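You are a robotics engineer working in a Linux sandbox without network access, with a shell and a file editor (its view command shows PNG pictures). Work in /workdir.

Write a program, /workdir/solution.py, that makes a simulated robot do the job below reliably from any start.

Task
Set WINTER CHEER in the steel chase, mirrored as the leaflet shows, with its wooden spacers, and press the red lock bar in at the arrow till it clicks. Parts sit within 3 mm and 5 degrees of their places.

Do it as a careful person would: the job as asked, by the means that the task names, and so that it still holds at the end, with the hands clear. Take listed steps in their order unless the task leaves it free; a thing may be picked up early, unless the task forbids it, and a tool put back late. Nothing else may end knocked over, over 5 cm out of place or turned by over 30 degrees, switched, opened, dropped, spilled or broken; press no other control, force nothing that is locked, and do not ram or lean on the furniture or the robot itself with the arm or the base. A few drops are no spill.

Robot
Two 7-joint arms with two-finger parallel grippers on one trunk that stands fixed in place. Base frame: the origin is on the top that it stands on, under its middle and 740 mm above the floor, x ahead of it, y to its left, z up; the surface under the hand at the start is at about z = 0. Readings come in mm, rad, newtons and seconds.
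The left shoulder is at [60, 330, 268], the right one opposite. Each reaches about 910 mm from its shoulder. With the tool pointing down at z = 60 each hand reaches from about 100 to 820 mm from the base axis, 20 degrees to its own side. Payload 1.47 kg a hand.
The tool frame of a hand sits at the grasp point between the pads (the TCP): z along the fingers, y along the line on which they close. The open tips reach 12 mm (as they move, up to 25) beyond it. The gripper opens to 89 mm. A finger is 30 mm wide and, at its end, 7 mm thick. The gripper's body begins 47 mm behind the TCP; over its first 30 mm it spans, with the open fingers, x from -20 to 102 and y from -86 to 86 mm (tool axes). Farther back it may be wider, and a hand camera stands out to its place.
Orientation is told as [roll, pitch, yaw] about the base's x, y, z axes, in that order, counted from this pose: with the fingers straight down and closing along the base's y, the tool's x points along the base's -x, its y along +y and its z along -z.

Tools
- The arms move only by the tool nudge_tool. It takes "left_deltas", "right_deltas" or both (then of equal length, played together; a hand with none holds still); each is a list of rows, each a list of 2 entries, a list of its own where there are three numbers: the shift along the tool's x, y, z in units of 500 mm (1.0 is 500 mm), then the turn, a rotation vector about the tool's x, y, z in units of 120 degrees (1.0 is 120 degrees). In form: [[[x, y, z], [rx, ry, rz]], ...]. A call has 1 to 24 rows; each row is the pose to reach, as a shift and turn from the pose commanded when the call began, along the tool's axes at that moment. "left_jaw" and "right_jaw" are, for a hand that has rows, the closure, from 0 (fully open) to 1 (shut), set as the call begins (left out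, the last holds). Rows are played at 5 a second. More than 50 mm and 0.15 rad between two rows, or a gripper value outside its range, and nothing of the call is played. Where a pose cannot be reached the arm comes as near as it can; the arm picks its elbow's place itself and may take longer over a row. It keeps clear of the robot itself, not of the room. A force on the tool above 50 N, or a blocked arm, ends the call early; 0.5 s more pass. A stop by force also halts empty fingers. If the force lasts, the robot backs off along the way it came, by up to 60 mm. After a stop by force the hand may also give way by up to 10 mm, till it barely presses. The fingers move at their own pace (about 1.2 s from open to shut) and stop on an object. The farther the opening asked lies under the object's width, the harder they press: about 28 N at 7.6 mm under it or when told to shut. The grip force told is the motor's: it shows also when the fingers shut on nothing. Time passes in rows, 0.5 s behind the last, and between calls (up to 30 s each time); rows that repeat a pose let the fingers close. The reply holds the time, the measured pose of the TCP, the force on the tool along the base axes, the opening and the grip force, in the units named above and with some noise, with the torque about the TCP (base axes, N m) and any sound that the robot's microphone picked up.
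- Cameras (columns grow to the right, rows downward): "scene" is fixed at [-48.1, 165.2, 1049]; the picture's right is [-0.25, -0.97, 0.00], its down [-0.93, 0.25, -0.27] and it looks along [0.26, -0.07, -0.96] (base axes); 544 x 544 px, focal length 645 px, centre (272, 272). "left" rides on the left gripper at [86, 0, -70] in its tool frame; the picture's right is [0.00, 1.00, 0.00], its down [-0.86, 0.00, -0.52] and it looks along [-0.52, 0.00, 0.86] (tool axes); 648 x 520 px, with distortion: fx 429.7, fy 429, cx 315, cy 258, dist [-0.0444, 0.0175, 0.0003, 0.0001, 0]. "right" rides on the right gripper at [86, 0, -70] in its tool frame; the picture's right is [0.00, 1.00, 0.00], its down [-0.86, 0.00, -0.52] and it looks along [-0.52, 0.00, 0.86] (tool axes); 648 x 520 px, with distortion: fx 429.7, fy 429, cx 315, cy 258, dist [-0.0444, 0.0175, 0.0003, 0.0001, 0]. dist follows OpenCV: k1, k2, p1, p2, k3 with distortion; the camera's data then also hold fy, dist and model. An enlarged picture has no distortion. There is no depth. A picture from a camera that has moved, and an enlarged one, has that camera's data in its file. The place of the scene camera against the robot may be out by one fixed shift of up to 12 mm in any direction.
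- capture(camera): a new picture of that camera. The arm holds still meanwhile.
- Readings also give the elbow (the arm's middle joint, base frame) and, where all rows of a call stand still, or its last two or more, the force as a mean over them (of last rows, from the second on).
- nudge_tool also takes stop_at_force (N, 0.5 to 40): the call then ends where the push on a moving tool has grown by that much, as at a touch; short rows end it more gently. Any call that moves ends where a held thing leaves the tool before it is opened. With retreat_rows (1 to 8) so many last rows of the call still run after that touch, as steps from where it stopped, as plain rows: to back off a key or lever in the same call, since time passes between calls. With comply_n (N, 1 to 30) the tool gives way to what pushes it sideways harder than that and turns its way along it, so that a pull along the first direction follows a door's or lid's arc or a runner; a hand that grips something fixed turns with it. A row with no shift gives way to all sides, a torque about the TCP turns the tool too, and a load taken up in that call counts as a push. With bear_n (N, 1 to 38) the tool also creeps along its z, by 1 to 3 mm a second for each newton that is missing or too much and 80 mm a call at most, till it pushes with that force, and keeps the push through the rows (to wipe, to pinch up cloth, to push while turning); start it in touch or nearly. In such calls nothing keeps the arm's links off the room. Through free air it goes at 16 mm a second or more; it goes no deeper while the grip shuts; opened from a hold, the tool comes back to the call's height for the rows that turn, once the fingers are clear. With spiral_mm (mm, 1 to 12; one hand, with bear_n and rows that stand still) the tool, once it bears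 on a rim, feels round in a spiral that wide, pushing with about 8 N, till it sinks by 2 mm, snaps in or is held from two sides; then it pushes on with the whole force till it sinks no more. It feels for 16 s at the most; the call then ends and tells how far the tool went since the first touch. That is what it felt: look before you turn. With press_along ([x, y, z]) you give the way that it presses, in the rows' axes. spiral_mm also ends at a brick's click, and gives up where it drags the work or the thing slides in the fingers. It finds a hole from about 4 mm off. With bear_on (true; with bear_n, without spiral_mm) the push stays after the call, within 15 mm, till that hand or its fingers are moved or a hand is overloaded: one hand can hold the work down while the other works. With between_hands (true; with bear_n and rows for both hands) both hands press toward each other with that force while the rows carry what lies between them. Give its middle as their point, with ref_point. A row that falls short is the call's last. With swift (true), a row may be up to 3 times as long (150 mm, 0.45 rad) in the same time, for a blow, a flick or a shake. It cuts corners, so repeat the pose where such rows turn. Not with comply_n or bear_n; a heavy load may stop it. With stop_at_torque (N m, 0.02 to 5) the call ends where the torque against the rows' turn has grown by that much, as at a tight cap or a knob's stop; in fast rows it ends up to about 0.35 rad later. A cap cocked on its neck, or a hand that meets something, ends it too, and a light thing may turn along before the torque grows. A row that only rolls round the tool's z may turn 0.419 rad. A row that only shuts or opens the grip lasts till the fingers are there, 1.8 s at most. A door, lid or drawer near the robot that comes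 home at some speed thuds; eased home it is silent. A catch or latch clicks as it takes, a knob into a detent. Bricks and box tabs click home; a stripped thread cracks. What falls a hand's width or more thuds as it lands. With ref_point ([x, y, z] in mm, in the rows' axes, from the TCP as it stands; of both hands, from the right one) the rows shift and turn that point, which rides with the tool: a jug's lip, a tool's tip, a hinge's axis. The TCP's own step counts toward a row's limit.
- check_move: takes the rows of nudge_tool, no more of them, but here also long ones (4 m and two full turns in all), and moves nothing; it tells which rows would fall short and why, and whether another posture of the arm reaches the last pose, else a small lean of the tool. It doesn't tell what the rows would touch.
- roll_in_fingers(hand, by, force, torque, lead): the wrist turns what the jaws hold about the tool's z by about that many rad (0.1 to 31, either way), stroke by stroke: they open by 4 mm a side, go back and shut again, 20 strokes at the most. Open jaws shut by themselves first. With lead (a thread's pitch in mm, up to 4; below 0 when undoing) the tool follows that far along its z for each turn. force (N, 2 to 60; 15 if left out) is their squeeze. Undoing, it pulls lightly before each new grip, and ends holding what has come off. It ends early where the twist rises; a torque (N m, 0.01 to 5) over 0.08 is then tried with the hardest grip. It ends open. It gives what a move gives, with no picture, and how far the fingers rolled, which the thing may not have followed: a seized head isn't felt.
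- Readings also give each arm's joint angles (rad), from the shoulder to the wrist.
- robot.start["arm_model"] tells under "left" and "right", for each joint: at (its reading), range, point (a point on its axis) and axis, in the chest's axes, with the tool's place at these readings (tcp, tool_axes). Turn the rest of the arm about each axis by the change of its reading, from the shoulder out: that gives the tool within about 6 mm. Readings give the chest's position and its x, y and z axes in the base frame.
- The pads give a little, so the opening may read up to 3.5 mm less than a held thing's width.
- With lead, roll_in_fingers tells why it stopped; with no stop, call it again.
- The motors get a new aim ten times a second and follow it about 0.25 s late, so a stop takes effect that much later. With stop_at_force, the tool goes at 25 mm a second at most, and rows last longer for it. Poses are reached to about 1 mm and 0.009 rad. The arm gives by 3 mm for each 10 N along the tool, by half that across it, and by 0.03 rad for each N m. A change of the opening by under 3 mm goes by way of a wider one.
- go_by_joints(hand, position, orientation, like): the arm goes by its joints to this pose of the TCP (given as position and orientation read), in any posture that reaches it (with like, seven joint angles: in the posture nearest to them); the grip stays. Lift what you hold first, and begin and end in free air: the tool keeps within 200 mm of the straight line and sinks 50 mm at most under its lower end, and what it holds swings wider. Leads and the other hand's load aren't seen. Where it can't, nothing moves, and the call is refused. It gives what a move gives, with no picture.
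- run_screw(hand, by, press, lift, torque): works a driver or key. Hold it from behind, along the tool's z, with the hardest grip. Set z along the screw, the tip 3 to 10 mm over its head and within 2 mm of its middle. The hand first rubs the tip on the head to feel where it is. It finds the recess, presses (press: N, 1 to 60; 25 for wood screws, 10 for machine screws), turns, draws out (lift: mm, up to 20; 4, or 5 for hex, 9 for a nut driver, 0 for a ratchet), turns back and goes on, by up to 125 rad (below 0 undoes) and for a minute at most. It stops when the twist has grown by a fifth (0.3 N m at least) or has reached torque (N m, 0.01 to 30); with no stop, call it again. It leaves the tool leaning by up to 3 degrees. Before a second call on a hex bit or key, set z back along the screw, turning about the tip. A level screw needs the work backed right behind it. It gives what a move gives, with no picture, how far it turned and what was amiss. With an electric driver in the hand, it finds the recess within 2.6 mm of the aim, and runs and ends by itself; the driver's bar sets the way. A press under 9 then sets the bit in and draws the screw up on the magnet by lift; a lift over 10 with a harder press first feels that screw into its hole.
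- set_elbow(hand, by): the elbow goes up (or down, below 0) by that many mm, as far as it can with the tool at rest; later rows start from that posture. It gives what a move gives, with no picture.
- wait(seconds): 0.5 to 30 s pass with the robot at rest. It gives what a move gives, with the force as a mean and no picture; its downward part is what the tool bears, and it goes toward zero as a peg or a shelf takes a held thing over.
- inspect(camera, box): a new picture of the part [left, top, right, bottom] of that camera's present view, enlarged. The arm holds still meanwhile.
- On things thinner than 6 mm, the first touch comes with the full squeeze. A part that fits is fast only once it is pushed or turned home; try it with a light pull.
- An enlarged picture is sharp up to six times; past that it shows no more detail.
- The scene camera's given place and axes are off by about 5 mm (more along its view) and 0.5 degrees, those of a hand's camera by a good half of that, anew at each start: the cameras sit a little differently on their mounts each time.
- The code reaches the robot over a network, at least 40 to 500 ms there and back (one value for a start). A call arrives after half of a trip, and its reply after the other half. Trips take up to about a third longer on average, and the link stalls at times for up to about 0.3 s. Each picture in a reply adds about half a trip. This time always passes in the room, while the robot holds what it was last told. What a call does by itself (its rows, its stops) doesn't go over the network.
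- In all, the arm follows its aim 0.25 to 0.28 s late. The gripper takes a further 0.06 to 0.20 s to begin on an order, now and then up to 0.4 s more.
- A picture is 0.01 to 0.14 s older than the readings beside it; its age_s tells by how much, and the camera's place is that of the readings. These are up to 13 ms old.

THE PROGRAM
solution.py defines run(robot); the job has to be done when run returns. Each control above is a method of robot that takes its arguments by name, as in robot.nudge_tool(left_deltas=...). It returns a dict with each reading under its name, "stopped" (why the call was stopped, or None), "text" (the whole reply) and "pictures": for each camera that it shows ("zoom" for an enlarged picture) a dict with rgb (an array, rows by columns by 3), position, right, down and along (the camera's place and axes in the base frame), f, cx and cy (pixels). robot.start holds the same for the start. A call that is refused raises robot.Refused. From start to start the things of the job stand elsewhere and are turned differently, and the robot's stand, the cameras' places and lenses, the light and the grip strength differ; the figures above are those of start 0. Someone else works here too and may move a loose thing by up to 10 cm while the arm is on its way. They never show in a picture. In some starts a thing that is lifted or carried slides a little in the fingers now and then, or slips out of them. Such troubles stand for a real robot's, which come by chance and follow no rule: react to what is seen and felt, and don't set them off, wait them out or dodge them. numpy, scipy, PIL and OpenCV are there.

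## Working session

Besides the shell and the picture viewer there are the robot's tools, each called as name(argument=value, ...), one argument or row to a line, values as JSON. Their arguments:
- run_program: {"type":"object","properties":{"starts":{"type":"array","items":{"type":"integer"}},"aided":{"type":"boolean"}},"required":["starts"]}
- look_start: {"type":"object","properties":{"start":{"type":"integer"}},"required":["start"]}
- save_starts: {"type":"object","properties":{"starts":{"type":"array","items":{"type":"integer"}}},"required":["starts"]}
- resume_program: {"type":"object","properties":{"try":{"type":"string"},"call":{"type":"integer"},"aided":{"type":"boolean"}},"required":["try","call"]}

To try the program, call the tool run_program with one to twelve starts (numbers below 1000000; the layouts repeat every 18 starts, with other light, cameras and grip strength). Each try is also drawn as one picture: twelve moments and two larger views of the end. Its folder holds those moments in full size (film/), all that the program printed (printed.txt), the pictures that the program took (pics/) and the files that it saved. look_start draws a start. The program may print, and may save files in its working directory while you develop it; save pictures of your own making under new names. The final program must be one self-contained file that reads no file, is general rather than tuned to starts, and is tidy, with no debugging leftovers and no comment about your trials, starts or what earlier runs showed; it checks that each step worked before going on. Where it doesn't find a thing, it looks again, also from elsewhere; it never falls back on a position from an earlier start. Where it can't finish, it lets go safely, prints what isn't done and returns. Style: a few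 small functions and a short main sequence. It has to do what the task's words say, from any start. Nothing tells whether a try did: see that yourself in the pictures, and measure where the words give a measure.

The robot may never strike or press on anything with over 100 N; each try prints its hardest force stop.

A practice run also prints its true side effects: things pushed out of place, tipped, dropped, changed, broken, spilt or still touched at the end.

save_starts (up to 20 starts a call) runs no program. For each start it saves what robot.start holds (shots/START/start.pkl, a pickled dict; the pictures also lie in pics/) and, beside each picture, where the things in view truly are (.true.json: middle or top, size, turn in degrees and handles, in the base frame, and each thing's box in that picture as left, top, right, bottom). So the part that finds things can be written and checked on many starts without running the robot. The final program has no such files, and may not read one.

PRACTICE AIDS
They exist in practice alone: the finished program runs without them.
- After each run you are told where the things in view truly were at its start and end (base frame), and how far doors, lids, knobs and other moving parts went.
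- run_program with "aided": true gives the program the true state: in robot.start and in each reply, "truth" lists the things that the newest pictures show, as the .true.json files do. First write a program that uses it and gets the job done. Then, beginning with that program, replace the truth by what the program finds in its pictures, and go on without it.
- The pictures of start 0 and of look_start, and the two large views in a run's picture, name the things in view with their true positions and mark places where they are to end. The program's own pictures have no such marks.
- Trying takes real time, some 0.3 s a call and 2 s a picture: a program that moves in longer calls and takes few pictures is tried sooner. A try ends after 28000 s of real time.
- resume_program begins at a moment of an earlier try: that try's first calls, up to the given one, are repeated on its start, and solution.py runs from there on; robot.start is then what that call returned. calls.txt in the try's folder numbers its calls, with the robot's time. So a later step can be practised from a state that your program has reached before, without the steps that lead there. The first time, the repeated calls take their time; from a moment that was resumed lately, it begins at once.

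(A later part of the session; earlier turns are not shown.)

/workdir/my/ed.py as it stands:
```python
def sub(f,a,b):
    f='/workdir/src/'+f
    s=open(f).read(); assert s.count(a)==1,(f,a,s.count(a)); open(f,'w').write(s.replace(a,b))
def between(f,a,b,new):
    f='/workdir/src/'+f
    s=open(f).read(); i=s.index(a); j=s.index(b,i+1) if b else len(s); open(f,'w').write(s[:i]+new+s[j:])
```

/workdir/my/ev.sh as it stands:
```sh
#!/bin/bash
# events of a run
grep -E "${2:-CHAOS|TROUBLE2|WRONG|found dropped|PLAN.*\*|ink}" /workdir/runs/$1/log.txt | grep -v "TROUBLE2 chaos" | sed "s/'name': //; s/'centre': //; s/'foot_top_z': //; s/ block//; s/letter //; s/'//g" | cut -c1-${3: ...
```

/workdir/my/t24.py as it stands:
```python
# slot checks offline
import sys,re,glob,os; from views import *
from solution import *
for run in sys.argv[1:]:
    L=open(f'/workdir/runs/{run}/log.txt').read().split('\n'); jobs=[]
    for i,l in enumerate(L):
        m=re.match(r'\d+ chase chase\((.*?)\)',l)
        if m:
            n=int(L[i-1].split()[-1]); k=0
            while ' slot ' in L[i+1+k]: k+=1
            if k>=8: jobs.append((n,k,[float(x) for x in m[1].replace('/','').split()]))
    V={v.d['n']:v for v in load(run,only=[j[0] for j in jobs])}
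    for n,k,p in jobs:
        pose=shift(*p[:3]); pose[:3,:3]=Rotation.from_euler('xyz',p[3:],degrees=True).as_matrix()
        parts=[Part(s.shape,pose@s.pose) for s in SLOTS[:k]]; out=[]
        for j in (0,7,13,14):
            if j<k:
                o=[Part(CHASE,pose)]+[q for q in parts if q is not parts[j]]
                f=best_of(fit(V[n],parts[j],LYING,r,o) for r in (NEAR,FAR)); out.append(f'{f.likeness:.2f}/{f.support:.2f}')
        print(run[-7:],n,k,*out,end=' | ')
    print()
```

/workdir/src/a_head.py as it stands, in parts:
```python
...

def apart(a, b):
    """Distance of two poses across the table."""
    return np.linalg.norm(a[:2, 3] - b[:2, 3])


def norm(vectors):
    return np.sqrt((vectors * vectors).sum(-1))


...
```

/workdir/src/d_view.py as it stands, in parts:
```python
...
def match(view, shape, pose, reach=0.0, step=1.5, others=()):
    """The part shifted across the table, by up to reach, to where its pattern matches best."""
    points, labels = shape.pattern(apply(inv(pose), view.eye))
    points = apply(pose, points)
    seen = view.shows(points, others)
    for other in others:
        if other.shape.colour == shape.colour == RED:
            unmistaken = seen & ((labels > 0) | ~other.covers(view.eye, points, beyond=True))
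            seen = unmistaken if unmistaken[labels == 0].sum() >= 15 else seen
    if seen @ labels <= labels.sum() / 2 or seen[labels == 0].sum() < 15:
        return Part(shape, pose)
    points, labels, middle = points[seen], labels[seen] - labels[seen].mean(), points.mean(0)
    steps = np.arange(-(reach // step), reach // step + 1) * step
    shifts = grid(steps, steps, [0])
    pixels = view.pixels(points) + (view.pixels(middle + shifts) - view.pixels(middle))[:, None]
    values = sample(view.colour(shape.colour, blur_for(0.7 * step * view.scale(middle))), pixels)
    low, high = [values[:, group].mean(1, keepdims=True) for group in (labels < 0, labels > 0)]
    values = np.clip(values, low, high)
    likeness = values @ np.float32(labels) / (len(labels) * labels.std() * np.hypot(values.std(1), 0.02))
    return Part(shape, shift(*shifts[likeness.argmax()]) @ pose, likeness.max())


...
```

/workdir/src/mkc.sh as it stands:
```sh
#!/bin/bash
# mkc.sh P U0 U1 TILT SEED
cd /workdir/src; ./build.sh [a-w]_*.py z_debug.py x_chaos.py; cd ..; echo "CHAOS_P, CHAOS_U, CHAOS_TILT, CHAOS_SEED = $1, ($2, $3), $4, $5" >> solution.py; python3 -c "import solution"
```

```bash
cd /workdir/my; python3 - <<'E'
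from ed import *
sub('d_view.py','''seen[labels == 0].sum() < 15:''','''seen[labels == 0].sum() < 8:''')
between('a_head.py','def apart(a, b):','def norm(','')
E
../src/mk.sh; python3 t24.py 017_start13; ../src/mkc.sh 0.5 0.1 0.5 1.0 0
```

```text
start13 101 8 0.98/0.96 0.94/0.84 | start13 107 9 0.97/0.96 0.95/0.98 | start13 113 10 0.97/0.79 0.90/0.98 | start13 119 11 0.96/0.84 0.84/0.94 | start13 125 12 0.96/1.00 0.88/0.98 | start13 131 13 0.95/0.89 0.83/0.98 | start13 137 14 0.94/0.98 0.84/0.94 0.96/0.93 | start13 143 15 0.88/0.95 0.85/1.00 0.88/0.98 0.99/0.87 | 
```

run_program(
  starts=[7,11,14],
  aided=true,
)

```text
start 7: the program ran to its end; ended at 2456 s after 1380 calls; force stops 0; side effects: none; picture: runs/019_start7/film.png
truly, at the start (base frame, mm): steel chase middle [270.0, -60.0, 8.0], turned -89.0 degrees; letter w block middle [306.0, -301.0, 12.0], turned 132.0 degrees; letter i block middle [412.0, 153.0, 12.0], turned 51.0 degrees; letter n block middle [61.0, -169.0, 10.0], turned 63.0 degrees; letter t block middle [424.0, -169.0, 12.0], turned -90.0 degrees; letter e block middle [171.0, 266.0, 12.0], turned 112.0 degrees; letter r block middle [224.0, -363.0, 12.0], turned -163.0 degrees; spacing block middle [442.0, 2.0, 9.0], turned -70.0 degrees; letter c block middle [435.0, -50.0, 12.0], turned -175.0 degrees; letter h block middle [191.0, 83.0, 12.0], turned 0.0 degrees; letter e block middle [362.0, 83.0, 12.0], turned -8.0 degrees; letter e block middle [467.0, -356.0, 11.0], turned 127.0 degrees; letter r block middle [152.0, -173.0, 11.0], turned -110.0 degrees; spacing block middle [284.0, -236.0, 9.0], turned -66.0 degrees; spacing bar middle [386.0, -50.0, 8.0], turned -95.0 degrees; lock bar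 middle [341.0, 200.0, 10.0], turned -19.0 degrees
truly, at the end (base frame, mm): steel chase middle [270.0, -60.0, 8.0], turned -89.0 degrees; letter w block middle [302.0, -125.0, 20.0], turned -89.0 degrees; letter i block middle [301.0, -98.0, 20.0], turned 91.0 degrees; letter n block middle [301.0, -77.0, 20.0], turned -89.0 degrees; letter t block middle [301.0, -52.0, 20.0], turned -89.0 degrees; letter e block middle [240.0, -44.0, 20.0], turned -89.0 degrees; letter r block middle [239.0, -19.0, 20.0], turned -89.0 degrees; spacing block middle [241.0, -138.0, 17.0], turned 91.0 degrees; letter c block middle [241.0, -118.0, 20.0], turned -89.0 degrees; letter h block middle [241.0, -92.0, 20.0], turned -89.0 degrees; letter e block middle [240.0, -67.0, 20.0], turned -89.0 degrees; letter e block middle [301.0, -28.0, 20.0], turned -89.0 degrees; letter r block middle [300.0, -4.0, 20.0], turned -89.0 degrees; spacing block middle [239.0, 1.0, 17.0], turned 91.0 degrees; spacing bar middle [271.0, -68.0, 16.0], turned 91.0 degrees; lock bar middle [269.0, 26.0, 18.0], turned -89.0 degrees

start 11: the program ran to its end; ended at 2158 s after 1174 calls; force stops 0; side effects: none; picture: runs/019_start11/film.png
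truly, at the start (base frame, mm): steel chase middle [351.0, 3.0, 8.0], turned -89.0 degrees; letter i block middle [281.0, 161.0, 12.0], turned 77.0 degrees; letter n block middle [375.0, -444.0, 10.0], turned -92.0 degrees; letter t block middle [197.0, -294.0, 10.0], turned -27.0 degrees; letter e block middle [421.0, 307.0, 12.0], turned 24.0 degrees; letter r block middle [427.0, -218.0, 12.0], turned -164.0 degrees; spacing block middle [137.0, 88.0, 7.0], turned -27.0 degrees; letter c block middle [284.0, -315.0, 12.0], turned -147.0 degrees; letter h block middle [467.0, -87.0, 12.0], turned 38.0 degrees; letter e block middle [347.0, 169.0, 12.0], turned 150.0 degrees; letter e block middle [363.0, -343.0, 11.0], turned -126.0 degrees; letter r block middle [127.0, -6.0, 10.0], turned -75.0 degrees; spacing block middle [152.0, -207.0, 7.0], turned 113.0 degrees; spacing bar middle [443.0, 197.0, 8.0], turned -56.0 degrees; lock bar middle [336.0, 262.0, 10.0], turned 15.0 degrees; letter f block middle [428.0, -167.0, 12.0], turned -89.0 degrees
truly, at the end (base frame, mm): steel chase middle [351.0, 3.0, 8.0], turned -89.0 degrees; letter w block middle [383.0, -62.0, 20.0], turned -89.0 degrees; letter i block middle [383.0, -34.0, 20.0], turned -89.0 degrees; letter n block middle [382.0, -14.0, 20.0], turned -89.0 degrees; letter t block middle [382.0, 11.0, 20.0], turned -89.0 degrees; letter e block middle [381.0, 34.0, 20.0], turned -89.0 degrees; letter r block middle [381.0, 59.0, 20.0], turned -89.0 degrees; spacing block middle [270.0, 0.0, 9.0], turned -20.0 degrees; letter c block middle [322.0, -55.0, 20.0], turned -89.0 degrees; letter h block middle [322.0, -29.0, 20.0], turned -89.0 degrees; letter e block middle [321.0, -4.0, 20.0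], turned -89.0 degrees; letter e block middle [321.0, 20.0, 20.0], turned -88.0 degrees; letter r block middle [74.0, 3.0, 10.0], turned -72.0 degrees; spacing block middle [322.0, -76.0, 17.0], turned -89.0 degrees; spacing bar middle [352.0, -5.0, 16.0], turned -89.0 degrees; lock bar middle [336.0, 262.0, 10.0], turned 15.0 degrees
Not done: the R is not where it was seen. Still to be set and locked: R, spacer, lock bar.

start 14: the program ran to its end; ended at 1234 s after 778 calls; force stops 0; side effects: none; picture: runs/019_start14/film.png
truly, at the start (base frame, mm): steel chase middle [223.0, -163.0, 7.0], turned -1.0 degrees; letter i block middle [297.0, -43.0, 12.0], turned 36.0 degrees; letter n block middle [224.0, -25.0, 12.0], turned -153.0 degrees; letter t block middle [372.0, -432.0, 12.0], turned 138.0 degrees; letter e block middle [429.0, 50.0, 12.0], turned -49.0 degrees; letter r block middle [231.0, -454.0, 12.0], turned 49.0 degrees; spacing block middle [365.0, -257.0, 9.0], turned -60.0 degrees; letter c block middle [454.0, -437.0, 11.0], turned 102.0 degrees; letter h block middle [101.0, -56.0, 10.0], turned -103.0 degrees; letter e block middle [183.0, 56.0, 12.0], turned 79.0 degrees; letter e block middle [427.0, -266.0, 12.0], turned -41.0 degrees; letter r block middle [111.0, 29.0, 10.0], turned 12.0 degrees; spacing bar middle [377.0, -95.0, 8.0], turned 102.0 degrees; lock bar middle [382.0, 124.0, 10.0], turned -88.0 degrees; leaflet middle [576.0, -156.0, 131.0], turned -88.0 degrees; letter f block middle [378.0, -316.0, 12.0], turned -89.0 degrees
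truly, at the end (base frame, mm): steel chase middle [223.0, -163.0, 7.0], turned -1.0 degrees; letter w block middle [288.0, -134.0, 20.0], turned -1.0 degrees; letter i block middle [306.0, 17.0, 7.0], turned 1.0 degrees; letter n block middle [224.0, -25.0, 12.0], turned -153.0 degrees; letter t block middle [372.0, -432.0, 12.0], turned 138.0 degrees; letter e block middle [429.0, 50.0, 12.0], turned -49.0 degrees; letter r block middle [230.0, -457.0, 12.0], turned 48.0 degrees; spacing block middle [365.0, -257.0, 9.0], turned -60.0 degrees; letter c block middle [454.0, -437.0, 11.0], turned 102.0 degrees; letter h block middle [101.0, -56.0, 10.0], turned -103.0 degrees; letter e block middle [183.0, 56.0, 12.0], turned 79.0 degrees; letter e block middle [427.0, -266.0, 12.0], turned -41.0 degrees; letter r block middle [111.0, 29.0, 10.0], turned 12.0 degrees; spacing bar middle [231.0, -164.0, 15.0], turned -1.0 degrees; lock bar middle [382.0, 124.0, 10.0], turned -88.0 degrees
Not done: the fingers missed the I. Still to be set and locked: I, N, T, E, R, spacer, C, H, E, E, R, spacer, lock bar.
```

```bash
cd /workdir; my/ev.sh 019_start11 "CHAOS|TROUBLE2|WRONG|examined|PLAN" 200 | tail -60
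```

```text
610 CHAOS C u 0.32 tilt 0.92 {c, [335.0, -240.0, 12.0], yaw: -92.0, tilt: 180, [0.0, 23.0]}
638 examined 4 C*[26. 42. 20.](334.7 -240.1 2.0 / -0.0 0.5 88.4) 0.89 0.81; C*[20. 42. 26.](335.1 -242.4 -2.8 / -0.8 2.2 88.8) 0.77 0.50; TRUE c d=[-0.26 -0.01] yaw -92.0 tilt 180 z [0.0, 23.0]
640 PLAN C*[26. 42. 20.](334.7 -240.1 2.0 / -0.0 0.5 88.4) 0.89 0.81; right (8.2 -0.0 37.3 / 180.0 20.1 -0.0) 3.71 (247.0 166.0 11.9 / 0.0 -66.8 180.0)
702 examined 4 C*[20. 42. 26.](263.8 165.9 0.0 / -0.6 0.6 -0.7) 0.89 0.83; C*[26. 42. 20.](262.8 166.6 3.6 / 0.7 10.1 -3.1) 0.75 0.36; TRUE c d=[0.98 0.06] yaw -1.0 tilt 90 z [0.0, 26.0]
704 PLAN C*[20. 42. 26.](263.8 165.9 0.0 / 0.6 -0.6 179.3) 0.89 0.83; right (8.2 -0.0 34.4 / 180.0 20.1 -0.0) 2.91 (247.0 166.0 8.1 / 0.0 -53.0 -90.0)
746 PLAN C(246.6 186.2 -0.1 / 0.2 -0.2 -90.0) 0.97 0.92; right (-4.2 0.0 37.2 / 180.0 0.0 180.0) 1.27 direct
774 PLAN H(464.0 -86.2 -1.0 / 1.0 0.0 38.4) 0.98 0.96; left (-4.0 -0.0 37.2 / 180.0 0.0 -0.0) 1.56 direct
784 TROUBLE2 the H was taken for something else
787 PLAN H(467.0 -87.1 0.1 / -0.0 0.0 -141.5) 0.98 0.96; left (-4.0 -0.0 37.2 / 180.0 0.0 -0.0) 1.27 direct
793 TROUBLE2 the H was taken for something else
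797 PLAN H(467.1 -87.1 0.0 / 0.1 0.4 38.7) 0.98 0.96; right (-4.0 0.0 37.2 / 180.0 0.0 180.0) 1.86 direct
816 CHAOS H u 0.38 tilt 0.31 {h, [459.0, -20.0, 13.0], yaw: -78.0, tilt: 90, [0.0, 26.0]}
856 examined 4 H*[20. 42. 26.](458.2 -20.7 -0.1 / -0.3 -0.2 49.3) 0.87 0.79; H*[20. 26. 42.](458.7 -23.0 -16.2 / -5.1 1.7 51.3) 0.66 0.39; TRUE h d=[-0.89 -0.7 ] yaw -78.0 tilt 90 z [0.0, 26.0]
859 PLAN H*[20. 42. 26.](458.2 -20.7 -0.1 / -0.3 -0.2 49.3) 0.87 0.79; right (0.0 -0.0 36.1 / 180.0 0.0 -0.0) 4.36 (247.0 166.0 8.1 / 0.0 -52.6 0.0)
899 PLAN H(227.4 166.1 -0.7 / -0.1 -0.0 -0.4) 0.97 0.95; right (-4.0 0.0 37.2 / 180.0 0.0 180.0) 1.38 direct
930 PLAN E(363.6 -339.7 -2.1 / -3.0 4.3 -126.3) 0.98 0.97; right (-5.9 0.0 37.2 / 180.0 0.0 180.0) 1.24 direct
945 CHAOS E u 0.42 tilt 0.04 {e, [396.0, -114.0, 11.0], yaw: 45.0, tilt: 90, [0.0, 23.0]}
984 examined 4 E*[20. 42. 23.](396.0 -112.8 -0.2 / -0.1 1.0 98.2) 0.89 0.78; E*[23. 42. 20.](395.7 -111.2 2.4 / -0.2 -0.8 98.6) 0.79 0.63; TRUE e d=[-0.08  1.43] yaw 45.0 tilt 90 z [0.0, 23.0]
984 PLAN E(345.0 168.5 -0.8 / 0.2 -0.3 149.8) 0.97 0.94; right (-5.9 0.0 37.2 / 180.0 0.0 180.0) 1.46 direct
1012 PLAN E*[20. 42. 23.](396.0 -112.8 -0.2 / 0.1 -1.0 -81.8) 0.89 0.78; left (8.2 -0.0 39.6 / 180.0 20.1 -0.0) 3.43 (269.0 166.0 8.5 / 0.0 -56.8 90.0)
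1022 TROUBLE2 the E is not where it was seen
1053 examined 4 E*[20. 42. 23.](396.1 -113.2 -0.1 / -0.1 2.0 98.4) 0.90 0.84; E*[23. 42. 20.](395.8 -110.9 2.4 / -0.3 -3.6 98.5) 0.82 0.55; TRUE e d=[0.   1.22] yaw 45.0 tilt 90 z [0.0, 23.0]
1055 PLAN E*[20. 42. 23.](396.1 -113.2 -0.1 / 0.1 -2.0 -81.6) 0.90 0.84; right (15.4 0.0 30.4 / 180.0 -40.1 180.0) 3.55 (291.0 166.0 8.5 / 0.0 -56.8 -90.0)
1083 PLAN E(292.0 185.6 0.2 / -0.2 0.5 -89.7) 0.97 0.92; left (-5.8 -0.0 37.2 / 180.0 0.0 -0.0) 1.34 direct
1115 PLAN R(129.2 -7.0 -2.8 / -1.5 -0.0 -75.5) 0.95 0.86; right (0.0 8.6 38.4 / 180.0 20.1 90.0) 2.9 (247.0 166.0 0.0 / 0.0 0.0 0.0)
1134 CHAOS R u 0.14 tilt -0.49 {r, [74.0, 3.0, 10.0], yaw: -72.0, tilt: 180, [-2.0, 21.0]}
1163 examined 2 R*[20. 26. 42.](74.4 4.8 -22.5 / -2.8 -10.7 -163.7) 0.32 0.43; R*[26. 42. 20.](73.4 3.3 -6.6 / 14.9 -4.7 105.9) 0.34 0.38; TRUE r d=[4.39 1.91] yaw -72.0 tilt 180 z [-2.0, 21.0]
1173 examined 1 R*[20. 42. 26.](98.2 4.0 17.6 / -11.3 -4.0 105.4) 0.89 0.56; R*[20. 26. 42.](94.7 2.7 3.3 / -6.3 -2.7 105.8) 0.88 0.50; TRUE r d=[21.96 -0.6 ] yaw -72.0 tilt 180 z [-2.0, 21.0]
1175 PLAN R*[20. 42. 26.](98.2 4.0 17.6 / -11.3 -4.0 105.4) 0.89 0.56; left (-0.0 -22.6 35.8 / -180.0 20.1 -90.0) 4.26 (247.0 166.0 0.0 / 0.0 0.0 0.0)
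1185 TROUBLE2 the fingers missed the R
1191 PLAN R*[20. 42. 26.](106.7 11.2 19.5 / -9.4 -0.8 107.6) 0.89 0.56; left (-0.0 -22.6 35.8 / -180.0 20.1 -90.0) 3.31 (269.0 166.0 0.0 / 0.0 0.0 90.0)
1201 TROUBLE2 the fingers missed the R
1208 PLAN R*[20. 42. 26.](106.6 13.4 18.8 / -9.1 -0.1 108.2) 0.89 0.56; right (-0.0 -22.6 35.8 / -180.0 20.1 -90.0) 3.55 (247.0 166.0 0.0 / 0.0 0.0 -90.0)
1221 TROUBLE2 the fingers missed the R
1229 PLAN R*[20. 42. 26.](108.9 14.8 20.0 / -8.7 0.1 107.4) 0.89 0.56; right (-0.0 -8.6 35.8 / -180.0 20.1 -90.0) 3.46 (291.0 166.0 0.0 / 0.0 0.0 -90.0)
1241 TROUBLE2 the fingers missed the R
1248 PLAN R*[20. 42. 26.](104.9 14.0 19.2 / -9.9 0.0 107.5) 0.89 0.56; left (-0.0 -8.6 35.8 / -180.0 20.1 -90.0) 3.65 (291.0 166.0 0.0 / 0.0 0.0 90.0)
1261 TROUBLE2 the fingers missed the R
1268 PLAN R*[20. 42. 26.](102.8 13.0 18.6 / -11.4 -1.0 107.1) 0.89 0.56; right (-0.0 -8.6 35.8 / -180.0 20.1 -90.0) 4.01 (269.0 166.0 0.0 / 0.0 0.0 90.0)
1280 TROUBLE2 the fingers missed the R
1288 PLAN R*[20. 42. 26.](104.2 13.0 19.5 / -10.2 -0.3 107.2) 0.89 0.56; right (-0.0 -8.6 44.5 / -180.0 20.1 -90.0) 4.5 (247.0 166.0 0.0 / 0.0 0.0 180.0)
1297 TROUBLE2 the fingers missed the R
1304 PLAN R*[20. 42. 26.](104.6 13.4 21.7 / -11.0 0.1 107.6) 0.89 0.56; right (-0.0 -30.2 31.4 / 180.0 -40.1 90.0) 5.03 (269.0 166.0 0.0 / 0.0 0.0 -90.0)
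1312 TROUBLE2 the R is not where it was seen
1327 examined 1 R*[20. 26. 42.](100.1 4.7 21.5 / 10.7 -10.3 107.8) 0.84 0.60; R*[20. 26. 42.](84.5 8.5 -7.9 / 10.5 8.5 19.5) 0.67 0.66; TRUE r d=[30.96 -0.6 ] yaw -72.0 tilt 180 z [-2.0, 21.0]
1330 PLAN R*[20. 26. 42.](100.1 4.7 21.5 / 10.7 -10.3 107.8) 0.84 0.60; right (-0.0 -0.0 61.7 / -180.0 0.0 -90.0) 3.59 (269.0 166.0 6.7 / -0.0 -40.8 0.0)
1343 TROUBLE2 the fingers missed the R
1350 PLAN R*[20. 26. 42.](103.1 10.4 13.9 / 10.5 -1.5 107.1) 0.84 0.60; right (-0.0 -0.0 61.7 / -180.0 0.0 -90.0) 2.93 (269.0 166.0 6.7 / 0.0 -40.8 180.0)
1360 TROUBLE2 the fingers missed the R
1366 PLAN R*[20. 26. 42.](103.2 11.3 10.5 / 10.1 2.1 109.8) 0.84 0.60; left (-0.0 -9.0 61.7 / -180.0 0.0 -90.0) 3.16 (291.0 166.0 6.7 / 0.0 -40.8 180.0)
1379 TROUBLE2 the fingers missed the R
1385 PLAN R*[20. 26. 42.](97.5 8.4 19.7 / 36.5 2.7 114.9) 0.84 0.60; left (0.0 8.6 60.2 / 180.0 20.1 90.0) 3.57 (269.0 166.0 6.7 / 0.0 -40.8 -90.0)
1395 TROUBLE2 the R is not where it was seen
1416 examined 1 R*[20. 42. 26.](98.2 4.2 18.1 / -11.4 -4.1 105.6) 0.89 0.60; R*[20. 26. 42.](92.5 2.2 4.6 / 0.1 -2.8 107.9) 0.89 0.55; TRUE r d=[21.98 -0.35] yaw -72.0 tilt 180 z [-2.0, 21.0]
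1419 PLAN R*[20. 42. 26.](98.2 4.2 18.1 / -11.4 -4.1 105.6) 0.89 0.60; right (-0.0 -22.6 35.8 / -180.0 20.1 -90.0) 4.51 (269.0 166.0 0.0 / 0.0 0.0 -90.0)
1431 TROUBLE2 the fingers missed the R
1438 PLAN R*[20. 42. 26.](108.7 13.5 21.4 / -9.3 -0.3 107.3) 0.89 0.60; left (-0.0 -8.6 44.5 / -180.0 20.1 -90.0) 3.87 (291.0 166.0 0.0 / 0.0 0.0 90.0)
1451 TROUBLE2 the fingers missed the R
1457 PLAN R*[20. 42. 26.](103.6 12.0 20.9 / -10.9 0.3 108.1) 0.89 0.60; right (-0.0 -16.2 31.4 / 180.0 -40.1 90.0) 5.21 (269.0 166.0 0.0 / 0.0 0.0 -90.0)
1471 TROUBLE2 the R is not where it was seen
```

```bash
cd /workdir; my/ev.sh 019_start14 "CHAOS|TROUBLE2|WRONG|examined|PLAN" 230 | tail -70
```

```text
166 PLAN spacing bar(377.4 -102.4 0.6 / -2.8 -4.3 102.9) 0.82 0.91; right (0.0 -0.0 35.3 / 180.0 0.0 -0.0) 0.74 direct
186 PLAN W(210.0 -548.0 -5.3 / -1.9 0.5 -98.3) 0.97 0.80; right (-0.0 0.0 37.2 / 180.0 0.0 180.0) 1.41 direct
200 CHAOS W u 0.24 tilt 0.3 {w, [216.0, -419.0, 22.0], yaw: -87.0, tilt: 47, [-1.0, 45.0]}
226 examined 3 W*[20. 42. 40.](215.6 -406.7 6.0 / -0.7 -42.5 94.1) 0.84 0.75; W*[20. 40. 42.](216.2 -405.7 4.9 / -0.5 -42.4 94.1) 0.82 0.64; TRUE w d=[ 0.32 -1.3 ] yaw -87.0 tilt 47 z [-1.0, 45.0]
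227 PLAN W*[20. 42. 40.](215.6 -406.7 6.0 / -0.7 -42.5 94.1) 0.84 0.75; right (8.2 0.0 41.6 / 180.0 -20.1 180.0) 1.95 (326.0 38.2 6.8 / 0.0 -41.7 -179.4)
258 PLAN W(349.3 37.4 0.8 / -0.3 -0.1 -2.0) 0.96 0.87; right (0.0 -0.0 37.2 / 180.0 0.0 -0.0) 0.9 direct
283 PLAN I(294.9 -41.0 -0.5 / 0.7 -1.1 -143.3) 0.99 0.99; left (-10.2 -0.0 37.2 / 180.0 0.0 -0.0) 1.98 direct
297 CHAOS I u 0.21 tilt -0.88 {i, [280.0, -71.0, 7.0], yaw: -136.0, tilt: 90, [0.0, 14.0]}
319 examined 4 I*[20. 42. 14.](280.7 -71.1 0.1 / -0.1 0.8 15.3) 0.87 0.85; I*[14. 42. 20.](281.0 -71.2 -4.6 / 0.7 8.2 17.1) 0.75 0.51; TRUE i d=[ 0.81 -0.06] yaw -136.0 tilt 90 z [0.0, 14.0]
320 PLAN I*[20. 42. 14.](280.7 -71.1 0.1 / 0.1 -0.8 -164.7) 0.87 0.85; right (0.0 0.0 31.2 / 180.0 0.0 90.0) 1.44 (304.2 16.0 0.0 / 0.0 0.0 -89.4)
367 examined 4 I*[20. 42. 14.](305.9 15.9 -0.2 / -0.4 1.4 91.6) 0.88 0.82; I*[14. 42. 20.](306.2 17.4 -4.3 / -0.5 -12.9 92.2) 0.76 0.48; TRUE i d=[-0.16  1.03] yaw -88.0 tilt 90 z [0.0, 14.0]
371 PLAN I*[20. 42. 14.](305.9 15.9 -0.2 / 0.4 -1.4 -88.4) 0.88 0.82; right (-0.0 -0.0 31.2 / -180.0 0.0 -90.0) 1.43 (304.5 -6.0 0.0 / 0.0 0.0 -179.4)
380 TROUBLE2 the fingers missed the I
387 PLAN I*[20. 42. 14.](305.8 16.8 0.0 / 0.5 -0.0 -88.2) 0.88 0.82; right (0.0 0.0 31.2 / 180.0 0.0 90.0) 1.25 (304.5 -6.0 0.0 / 0.0 0.0 0.6)
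397 TROUBLE2 the fingers missed the I
404 PLAN I*[20. 42. 14.](305.5 18.3 -0.1 / 0.2 -0.0 -88.1) 0.88 0.82; right (-0.0 0.0 29.9 / 180.0 0.0 180.0) 1.44 (304.2 16.0 0.0 / 0.0 0.0 -89.4)
447 examined 4 I*[20. 42. 14.](304.3 18.3 -0.2 / -0.5 1.6 89.8) 0.87 0.83; I*[14. 42. 20.](304.1 18.8 -4.0 / 2.7 -5.8 87.3) 0.76 0.39; TRUE i d=[0.22 1.48] yaw -90.0 tilt 90 z [0.0, 14.0]
452 PLAN I*[20. 42. 14.](304.3 18.3 -0.2 / 0.5 -1.6 -90.2) 0.87 0.83; right (-0.0 0.0 29.9 / 180.0 0.0 180.0) 1.47 (304.5 -6.0 0.0 / 0.0 0.0 -179.4)
499 examined 4 I*[20. 42. 14.](306.3 -6.3 -0.1 / 0.5 0.8 0.3) 0.88 0.80; I*[14. 42. 20.](305.2 -6.3 -4.7 / 0.7 14.4 0.6) 0.72 0.56; TRUE i d=[ 1.44 -0.32] yaw -180.0 tilt 90 z [0.0, 14.0]
504 PLAN I*[20. 42. 14.](306.3 -6.3 -0.1 / -0.5 -0.8 -179.7) 0.88 0.80; right (0.0 0.0 31.2 / 180.0 0.0 90.0) 1.5 (304.5 -6.0 0.0 / 0.0 0.0 0.6)
552 examined 4 I*[20. 42. 14.](304.7 -5.2 -0.0 / -0.1 -1.5 0.8) 0.86 0.78; I*[14. 42. 20.](303.6 -5.0 -5.0 / 0.8 12.3 1.1) 0.67 0.45; TRUE i d=[-1.45 -0.21] yaw 1.0 tilt 90 z [0.0, 14.0]
557 PLAN I*[20. 42. 14.](304.7 -5.2 -0.0 / -0.1 -1.5 0.8) 0.86 0.78; right (0.0 0.0 31.2 / 180.0 0.0 90.0) 1.22 (304.5 -6.0 0.0 / 0.0 0.0 0.6)
605 examined 4 I*[20. 42. 14.](304.7 -4.4 -0.3 / 0.5 -1.3 1.1) 0.86 0.82; I*[14. 42. 20.](303.5 -4.5 -5.0 / 0.7 12.7 1.4) 0.68 0.46; TRUE i d=[-1.43 -0.5 ] yaw 1.0 tilt 90 z [0.0, 14.0]
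609 PLAN I*[20. 42. 14.](304.7 -4.4 -0.3 / 0.5 -1.3 1.1) 0.86 0.82; left (-0.0 -0.0 31.2 / -180.0 0.0 -90.0) 1.41 (326.5 -5.8 0.0 / 0.0 0.0 90.6)
661 examined 4 I*[20. 42. 14.](328.1 -5.1 0.0 / 0.1 -1.6 90.2) 0.87 0.86; I*[14. 42. 20.](327.8 -5.3 -3.1 / 2.7 1.0 92.3) 0.75 0.34; TRUE i d=[ 0.09 -1.33] yaw 90.0 tilt 90 z [0.0, 14.0]
665 PLAN I*[20. 42. 14.](328.1 -5.1 0.0 / 0.1 -1.6 90.2) 0.87 0.86; right (-0.0 -0.0 31.2 / -180.0 0.0 -90.0) 1.22 (304.5 -6.0 0.0 / 0.0 0.0 -179.4)
715 examined 4 I*[20. 42. 14.](304.1 -5.0 -0.2 / 0.1 2.0 0.5) 0.87 0.85; I*[14. 42. 20.](302.9 -4.8 -4.8 / 0.9 14.6 0.2) 0.63 0.55; TRUE i d=[1.36 0.01] yaw -180.0 tilt 90 z [0.0, 14.0]
719 PLAN I*[20. 42. 14.](304.1 -5.0 -0.2 / -0.1 -2.0 -179.5) 0.87 0.85; right (-0.0 -0.0 31.2 / -180.0 0.0 -90.0) 1.43 (304.2 16.0 0.0 / 0.0 0.0 -89.4)
733 TROUBLE2 the fingers missed the I
741 PLAN I*[20. 42. 14.](304.8 -5.3 -0.0 / 0.1 0.0 -179.7) 0.87 0.85; right (0.0 0.0 31.2 / 180.0 0.0 90.0) 1.51 (304.5 -6.0 0.0 / 0.0 0.0 0.6)
788 examined 4 I*[20. 42. 14.](305.0 -4.8 -0.1 / 0.1 -1.3 1.3) 0.86 0.78; I*[14. 42. 20.](303.6 -4.7 -4.8 / 0.8 13.0 1.8) 0.68 0.48; TRUE i d=[-1.12  0.19] yaw 1.0 tilt 90 z [0.0, 14.0]
794 PLAN I*[20. 42. 14.](305.0 -4.8 -0.1 / 0.1 -1.3 1.3) 0.86 0.78; right (-0.0 -0.0 31.2 / -180.0 0.0 -90.0) 1.52 (304.5 -6.0 0.0 / 0.0 0.0 -179.4)
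849 examined 4 I*[20. 42. 14.](303.9 -5.2 -0.2 / -0.1 2.2 0.1) 0.86 0.79; I*[14. 42. 20.](302.7 -5.3 -5.0 / -0.2 14.5 -0.3) 0.63 0.59; TRUE i d=[ 1.18 -0.23] yaw -180.0 tilt 90 z [0.0, 14.0]
854 PLAN I*[20. 42. 14.](303.9 -5.2 -0.2 / 0.1 -2.2 -179.9) 0.86 0.79; left (0.0 0.0 31.2 / 180.0 0.0 90.0) 1.39 (304.2 16.0 0.0 / 0.0 0.0 -179.4)
899 examined 4 I*[20. 42. 14.](304.2 15.1 -0.2 / 0.3 1.0 0.4) 0.87 0.82; I*[14. 42. 20.](305.2 15.2 -5.9 / 0.8 7.5 1.2) 0.74 0.56; TRUE i d=[1.34 0.08] yaw -180.0 tilt 90 z [0.0, 14.0]
905 PLAN I*[20. 42. 14.](304.2 15.1 -0.2 / -0.3 -1.0 -179.6) 0.87 0.82; right (-0.0 -0.0 31.2 / -180.0 0.0 -90.0) 1.21 (304.2 16.0 0.0 / 0.0 0.0 -179.4)
950 examined 4 I*[20. 42. 14.](303.8 17.4 0.1 / 0.3 1.6 0.7) 0.87 0.86; I*[14. 42. 20.](302.6 17.4 -4.7 / -0.3 14.1 0.3) 0.63 0.53; TRUE i d=[0.98 0.41] yaw -179.0 tilt 90 z [0.0, 14.0]
954 PLAN I*[20. 42. 14.](303.8 17.4 0.1 / -0.3 -1.6 -179.3) 0.87 0.86; right (0.0 0.0 31.2 / 180.0 0.0 90.0) 1.51 (304.2 16.0 0.0 / 0.0 0.0 0.6)
```

```bash
cd /workdir; grep -h -A1 "read ('H'" runs/01[6-9]*/log.txt | grep -v "^--" | paste - - | sed 's/TRUE letter//; s/ block//' | cut -c1-230 | head -70
```

```text
81 read ('H', 0.86, 0.85) ('H', 0.82, 0.82) ('N', 0.75, 0.8)	81 found H(192.5 209.6 -0.6 / 0.9 0.7 82.3) 0.98 0.73;  h d=[-0.35 -0.29] yaw 82.0 tilt 0 z [-2.0, 21.0]
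129 read ('H', 0.87, 0.97) ('H', 0.76, 0.93) ('R', 0.74, 0.8)	129 found H(438.5 289.1 -5.0 / -0.3 -0.3 -60.8) 0.96 0.97;  h d=[-1.52  2.16] yaw -60.0 tilt 0 z [-2.0, 21.0]
569 read ('H', 0.85, 0.96) ('H', 0.79, 0.92) ('N', 0.71, 0.9)	570 confirm H(440.4 286.8 -2.2 / 0.0 -0.1 -60.5) 0.94 0.94;  h d=[ 0.38 -0.17] yaw -60.0 tilt 0 z [-2.0, 21.0]
571 read ('H', 0.83, 0.9) ('H', 0.77, 0.86) ('N', 0.72, 0.84)	571 confirm H(440.6 286.6 -2.2 / 0.0 0.0 -60.7) 0.90 0.87;  h d=[ 0.6  -0.44] yaw -60.0 tilt 0 z [-2.0, 21.0]
72 read ('H', 0.83, 0.97) ('H', 0.78, 0.94) ('R', 0.71, 0.82)	72 found H(209.3 127.6 -3.1 / -4.2 -0.3 84.7) 0.98 0.96;  h d=[-4.42 -1.33] yaw 85.0 tilt 5 z [-2.0, 25.0]
559 read ('H', 0.86, 0.97) ('H', 0.8, 0.94) ('N', 0.7, 0.9)	560 confirm H(214.2 128.9 -0.3 / -4.5 -0.9 84.9) 0.96 0.99;  h d=[ 0.37 -0.17] yaw 85.0 tilt 5 z [-2.0, 25.0]
562 read ('H', 0.84, 0.95) ('H', 0.78, 0.92) ('N', 0.69, 0.9)	562 confirm H(214.1 128.7 -0.3 / -4.5 -0.2 84.8) 0.94 0.96;  h d=[ 0.31 -0.26] yaw 85.0 tilt 5 z [-2.0, 25.0]
76 read ('H', 0.85, 0.89) ('H', 0.82, 0.85) ('N', 0.75, 0.82)	76 found H(192.5 209.2 -0.7 / 0.4 0.9 82.1) 0.98 0.80;  h d=[-0.43 -0.66] yaw 82.0 tilt 0 z [-2.0, 21.0]
389 read ('H', 0.88, 0.97) ('H', 0.77, 0.93) ('N', 0.71, 0.89)	389 confirm H(193.3 210.1 -1.5 / 0.3 -1.0 82.4) 0.96 0.98;  h d=[ 0.32 -0.03] yaw 82.0 tilt 0 z [-2.0, 21.0]
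391 read ('H', 0.88, 0.95) ('H', 0.77, 0.91) ('N', 0.72, 0.87)	391 confirm H(192.9 210.3 -1.1 / 0.2 -1.3 82.0) 0.95 0.96;  h d=[-0.06  0.11] yaw 82.0 tilt 0 z [-2.0, 21.0]
49 read ('H', 0.84, 0.97) ('H', 0.79, 0.94) ('N', 0.72, 0.89)	49 found H(437.8 62.8 -0.6 / -0.1 0.1 -47.0) 0.98 0.96;  h d=[ 0.85 -1.19] yaw -47.0 tilt 0 z [0.0, 23.0]
66 read ('H', 0.85, 0.98) ('H', 0.74, 0.95) ('R', 0.73, 0.77)	66 found H(351.1 223.7 -1.2 / -0.0 0.1 57.6) 0.97 0.99;  h d=[-0.87  0.69] yaw 58.0 tilt 0 z [0.0, 23.0]
389 read ('H', 0.81, 0.93) ('H', 0.81, 0.97) ('N', 0.71, 0.89)	389 confirm H(352.3 223.3 0.0 / -0.0 0.1 57.7) 0.96 0.96;  h d=[0.26 0.35] yaw 58.0 tilt 0 z [0.0, 23.0]
391 read ('H', 0.78, 0.88) ('H', 0.77, 0.91) ('N', 0.73, 0.86)	391 confirm H(352.1 223.5 -0.1 / 0.1 -0.2 57.7) 0.93 0.89;  h d=[0.13 0.41] yaw 58.0 tilt 0 z [0.0, 23.0]
59 read ('H', 0.86, 0.98) ('H', 0.77, 0.93) ('R', 0.73, 0.77)	59 found H(105.0 -57.3 -2.5 / 0.3 -0.4 -103.2) 0.96 0.99;  h d=[ 3.97 -1.21] yaw -103.0 tilt 0 z [-2.0, 21.0]
124 read ('H', 0.93, 0.93) ('H', 0.77, 0.91) ('N', 0.75, 0.86)	125 found H(436.7 37.4 1.5 / -0.7 0.2 136.7) 0.98 0.89;  h d=[ 3.55 -2.64] yaw 136.0 tilt 0 z [0.0, 23.0]
387 read ('H', 0.85, 0.97) ('H', 0.77, 0.94) ('N', 0.67, 0.91)	387 confirm H(433.1 40.4 -0.1 / -0.1 -1.3 136.8) 0.96 0.99;  h d=[0.21 0.26] yaw 136.0 tilt 0 z [0.0, 23.0]
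388 read ('H', 0.85, 0.95) ('H', 0.75, 0.91) ('N', 0.69, 0.88)	388 confirm H(433.1 40.4 0.5 / 0.0 -1.0 136.8) 0.95 0.95;  h d=[0.23 0.25] yaw 136.0 tilt 0 z [0.0, 23.0]
50 read ('H', 0.84, 0.93) ('H', 0.8, 0.89) ('N', 0.68, 0.83)	50 found H(446.5 -37.2 0.8 / -0.5 -0.2 -6.6) 0.97 0.90;  h d=[ 0.48 -4.14] yaw -6.0 tilt 0 z [0.0, 23.0]
71 read ('H', 0.83, 0.97) ('H', 0.76, 0.92) ('R', 0.73, 0.78)	71 found H(463.4 -85.9 -1.0 / 1.1 -0.0 38.3) 0.98 0.96;  h d=[-3.52  0.97] yaw 38.0 tilt 0 z [0.0, 23.0]
740 read ('H', 0.81, 0.97) ('H', 0.81, 0.94) ('N', 0.7, 0.89)	740 confirm H(466.6 -87.5 0.2 / 0.1 0.1 38.5) 0.96 0.98;  h d=[-0.36 -0.49] yaw 38.0 tilt 0 z [0.0, 23.0]
742 read ('H', 0.76, 0.87) ('H', 0.76, 0.92) ('N', 0.68, 0.85)	742 confirm H(467.5 -86.8 -0.1 / 0.0 -0.3 38.4) 0.93 0.90;  h d=[0.44 0.19] yaw 38.0 tilt 0 z [0.0, 23.0]
827 read ('H', 0.5, 0.49) ('N', 0.46, 0.46) ('H', 0.46, 0.49)	827 dropped? H*[20. 42. 26.](483.9 -77.2 -0.6 / -0.6 -1.1 90.9) 0.82 1.00; H*[20. 26. 42.](468.1 -77.5 0.9 / 39.0 -1.2 90.8) 0.87 0.63; C(386.2 43.3 28.9 / -1.2 -7.4 -8
952 read ('H', 0.84, 0.98) ('H', 0.73, 0.94) ('R', 0.72, 0.77)	952 found H(226.3 165.3 -0.7 / 0.1 -0.1 0.9) 0.97 0.99;  h d=[0.33 0.3 ] yaw 1.0 tilt 0 z [0.0, 23.0]
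957 read ('H', 0.87, 0.94) ('H', 0.75, 0.91) ('N', 0.71, 0.87)	957 confirm H(226.0 165.5 0.1 / -0.1 0.0 0.9) 0.95 0.93;  h d=[-0.03  0.5 ] yaw 1.0 tilt 0 z [0.0, 23.0]
959 read ('H', 0.81, 0.87) ('R', 0.73, 0.83) ('N', 0.72, 0.82)	959 confirm H(226.3 165.2 0.3 / 0.0 0.1 0.8) 0.90 0.84;  h d=[0.26 0.16] yaw 1.0 tilt 0 z [0.0, 23.0]
104 read ('H', 0.83, 0.94) ('H', 0.74, 0.89) ('R', 0.73, 0.75)	104 found H(102.5 -56.3 -5.4 / 0.4 -0.9 -103.5) 0.96 0.91;  h d=[ 1.51 -0.14] yaw -103.0 tilt 0 z [-2.0, 21.0]
1214 read ('H', 0.86, 0.92) ('H', 0.79, 0.89) ('R', 0.74, 0.79)	1214 confirm H(101.1 -55.7 -2.1 / -0.0 0.2 -103.4) 0.95 0.89;  h d=[0.07 0.23] yaw -103.0 tilt 0 z [-2.0, 21.0]
1216 read ('H', 0.87, 0.94) ('H', 0.81, 0.94) ('R', 0.73, 0.79)	1216 confirm H(100.9 -56.0 -2.0 / -0.1 0.2 -103.4) 0.96 0.95;  h d=[-0.06 -0.03] yaw -103.0 tilt 0 z [-2.0, 21.0]
1243 read ('H', 0.8, 0.91) ('H', 0.8, 0.94) ('N', 0.7, 0.88)	1243 confirm H(306.2 -6.1 -0.0 / 0.0 -0.2 89.9) 0.96 0.93;  h d=[ 0.21 -0.11] yaw 90.0 tilt 0 z [0.0, 23.0]
1245 read ('H', 0.79, 0.9) ('H', 0.78, 0.94) ('N', 0.72, 0.89)	1245 confirm H(306.1 -5.7 -0.4 / -0.1 -0.2 89.6) 0.95 0.86;  h d=[0.09 0.3 ] yaw 90.0 tilt 0 z [0.0, 23.0]
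112 read ('H', 0.9, 0.94) ('H', 0.77, 0.91) ('N', 0.72, 0.84)	112 found H(189.6 80.7 -0.1 / -0.5 0.1 -0.1) 0.96 0.91;  h d=[-1.42 -2.21] yaw 0.0 tilt 0 z [0.0, 23.0]
916 read ('H', 0.88, 0.97) ('H', 0.77, 0.94) ('N', 0.71, 0.89)	916 confirm H(190.9 83.3 0.0 / 0.1 -0.1 -0.2) 0.96 0.98;  h d=[-0.07  0.3 ] yaw 0.0 tilt 0 z [0.0, 23.0]
919 read ('H', 0.81, 0.94) ('H', 0.71, 0.92) ('R', 0.71, 0.83)	919 confirm H(191.1 83.1 0.1 / -0.0 0.1 -0.2) 0.92 0.96;  h d=[0.14 0.13] yaw 0.0 tilt 0 z [0.0, 23.0]
1063 read ('H', 0.85, 0.95) ('H', 0.75, 0.91) ('U', 0.71, 0.81)	1063 found H(398.0 50.8 0.1 / -0.2 -0.1 89.9) 0.97 0.94;  h d=[-0.06 -0.17] yaw 90.0 tilt 0 z [0.0, 23.0]
1072 read ('H', 0.81, 0.98) ('H', 0.81, 0.95) ('N', 0.7, 0.91)	1072 confirm H(397.6 50.9 -0.0 / 0.0 -0.7 89.7) 0.96 0.96;  h d=[-0.39 -0.2 ] yaw 90.0 tilt 0 z [0.0, 23.0]
1074 read ('H', 0.79, 0.92) ('H', 0.78, 0.96) ('N', 0.71, 0.9)	1074 confirm H(397.7 50.7 0.1 / 0.0 -0.1 89.8) 0.94 0.99;  h d=[-0.25 -0.32] yaw 90.0 tilt 0 z [0.0, 23.0]
70 read ('H', 0.87, 0.91) ('H', 0.75, 0.88) ('R', 0.7, 0.76)	70 found H(446.6 -112.6 -1.6 / -1.4 0.1 -176.9) 0.97 0.86;  h d=[2.64 1.18] yaw -177.0 tilt 0 z [0.0, 23.0]
374 read ('H', 0.6, 0.78) ('H', 0.59, 0.74) ('U', 0.57, 0.74)	374 read ('U', 0.5, 0.72) ('H', 0.44, 0.76) ('N', 0.35, 0.77)
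618 read ('H', 0.86, 0.95) ('N', 0.7, 0.88) ('H', 0.69, 0.92)	618 confirm H(444.0 -113.9 -0.0 / 0.1 0.0 -177.4) 0.95 0.96;  h d=[0.03 0.13] yaw -177.0 tilt 0 z [0.0, 23.0]
621 read ('H', 0.85, 0.94) ('N', 0.69, 0.87) ('H', 0.67, 0.9)	621 confirm H(444.2 -113.8 -0.1 / -0.0 0.2 -177.4) 0.92 0.95;  h d=[0.21 0.19] yaw -177.0 tilt 0 z [0.0, 23.0]
44 read ('H', 0.83, 0.97) ('H', 0.76, 0.93) ('R', 0.74, 0.76)	44 found H(464.0 -86.2 -1.0 / 1.0 0.0 38.4) 0.98 0.96;  h d=[-2.89  0.63] yaw 38.0 tilt 0 z [0.0, 23.0]
781 read ('H', 0.81, 0.98) ('H', 0.8, 0.94) ('N', 0.7, 0.91)	781 confirm H(467.2 -86.8 0.1 / 0.1 0.2 38.7) 0.97 1.00;  h d=[0.21 0.25] yaw 38.0 tilt 0 z [0.0, 23.0]
783 read ('H', 0.78, 0.91) ('H', 0.76, 0.94) ('N', 0.69, 0.86)	783 confirm H(467.0 -87.1 0.1 / -0.0 0.0 -141.5) 0.89 0.93;  h d=[-0.02 -0.09] yaw 38.0 tilt 0 z [0.0, 23.0]
792 read ('H', 0.89, 0.97) ('H', 0.73, 0.93) ('N', 0.7, 0.89)	792 confirm H(467.1 -87.1 0.0 / 0.1 0.4 38.7) 0.96 0.98;  h d=[ 0.12 -0.08] yaw 38.0 tilt 0 z [0.0, 23.0]
804 read ('H', 0.88, 0.94) ('H', 0.73, 0.92) ('N', 0.68, 0.87)	804 confirm H(466.9 -87.2 -0.1 / 0.0 0.4 38.5) 0.95 0.94;  h d=[-0.09 -0.15] yaw 38.0 tilt 0 z [0.0, 23.0]
807 read ('H', 0.81, 0.9) ('H', 0.7, 0.86) ('N', 0.66, 0.84)	807 confirm H(467.2 -87.5 -0.1 / 0.0 0.1 38.4) 0.87 0.93;  h d=[ 0.18 -0.53] yaw 38.0 tilt 0 z [0.0, 23.0]
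899 read ('H', 0.84, 0.96) ('R', 0.73, 0.76) ('H', 0.73, 0.92)	899 found H(227.4 166.1 -0.7 / -0.1 -0.0 -0.4) 0.97 0.95;  h d=[0.35 0.06] yaw -1.0 tilt 0 z [0.0, 23.0]
907 read ('H', 0.89, 0.95) ('H', 0.71, 0.92) ('N', 0.71, 0.89)	907 confirm H(227.7 165.8 -0.3 / 0.2 1.0 -0.4) 0.94 0.96;  h d=[ 0.91 -0.25] yaw -1.0 tilt 0 z [0.0, 23.0]
910 read ('H', 0.82, 0.87) ('N', 0.7, 0.87) ('H', 0.65, 0.85)	910 confirm H(226.9 166.0 -0.2 / 0.1 0.7 -0.5) 0.87 0.88;  h d=[ 0.04 -0.03] yaw -1.0 tilt 0 z [0.0, 23.0]
72 read ('H', 0.83, 0.94) ('H', 0.74, 0.91) ('R', 0.73, 0.78)	72 found H(102.7 -56.5 -5.4 / 0.9 -1.0 -103.4) 0.96 0.92;  h d=[ 1.61 -0.24] yaw -103.0 tilt 0 z [-2.0, 21.0]
76 read ('H', 0.9, 0.93) ('H', 0.77, 0.9) ('N', 0.72, 0.83)	76 found H(189.8 80.6 -0.0 / -0.6 0.1 -0.2) 0.98 0.88;  h d=[-1.17 -2.28] yaw 0.0 tilt 0 z [0.0, 23.0]
580 read ('H', 0.87, 0.95) ('H', 0.76, 0.92) ('N', 0.73, 0.89)	580 confirm H(191.2 82.9 0.0 / 0.1 -0.4 -0.5) 0.95 0.95;  h d=[ 0.09 -0.07] yaw 0.0 tilt 0 z [0.0, 23.0]
582 read ('H', 0.82, 0.94) ('R', 0.73, 0.85) ('N', 0.71, 0.88)	582 confirm H(190.9 83.0 0.1 / -0.0 -0.2 -0.3) 0.91 0.96;  h d=[-0.11  0.03] yaw 0.0 tilt 0 z [0.0, 23.0]
723 read ('H', 0.84, 0.94) ('H', 0.76, 0.91) ('U', 0.71, 0.8)	723 found H(376.9 -16.4 -0.5 / -0.1 0.1 -179.9) 0.96 0.92;  h d=[-0.12 -0.43] yaw -180.0 tilt 0 z [0.0, 23.0]
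729 read ('H', 0.87, 0.96) ('N', 0.7, 0.88) ('H', 0.7, 0.92)	729 confirm H(376.6 -16.2 -0.0 / -0.0 0.1 -179.9) 0.95 0.96;  h d=[-0.44 -0.24] yaw -180.0 tilt 0 z [0.0, 23.0]
731 read ('H', 0.84, 0.9) ('N', 0.69, 0.85) ('H', 0.66, 0.88)	731 confirm H(376.6 -16.5 0.1 / 0.0 -0.2 -179.7) 0.91 0.91;  h d=[-0.4  -0.47] yaw -180.0 tilt 0 z [0.0, 23.0]
```

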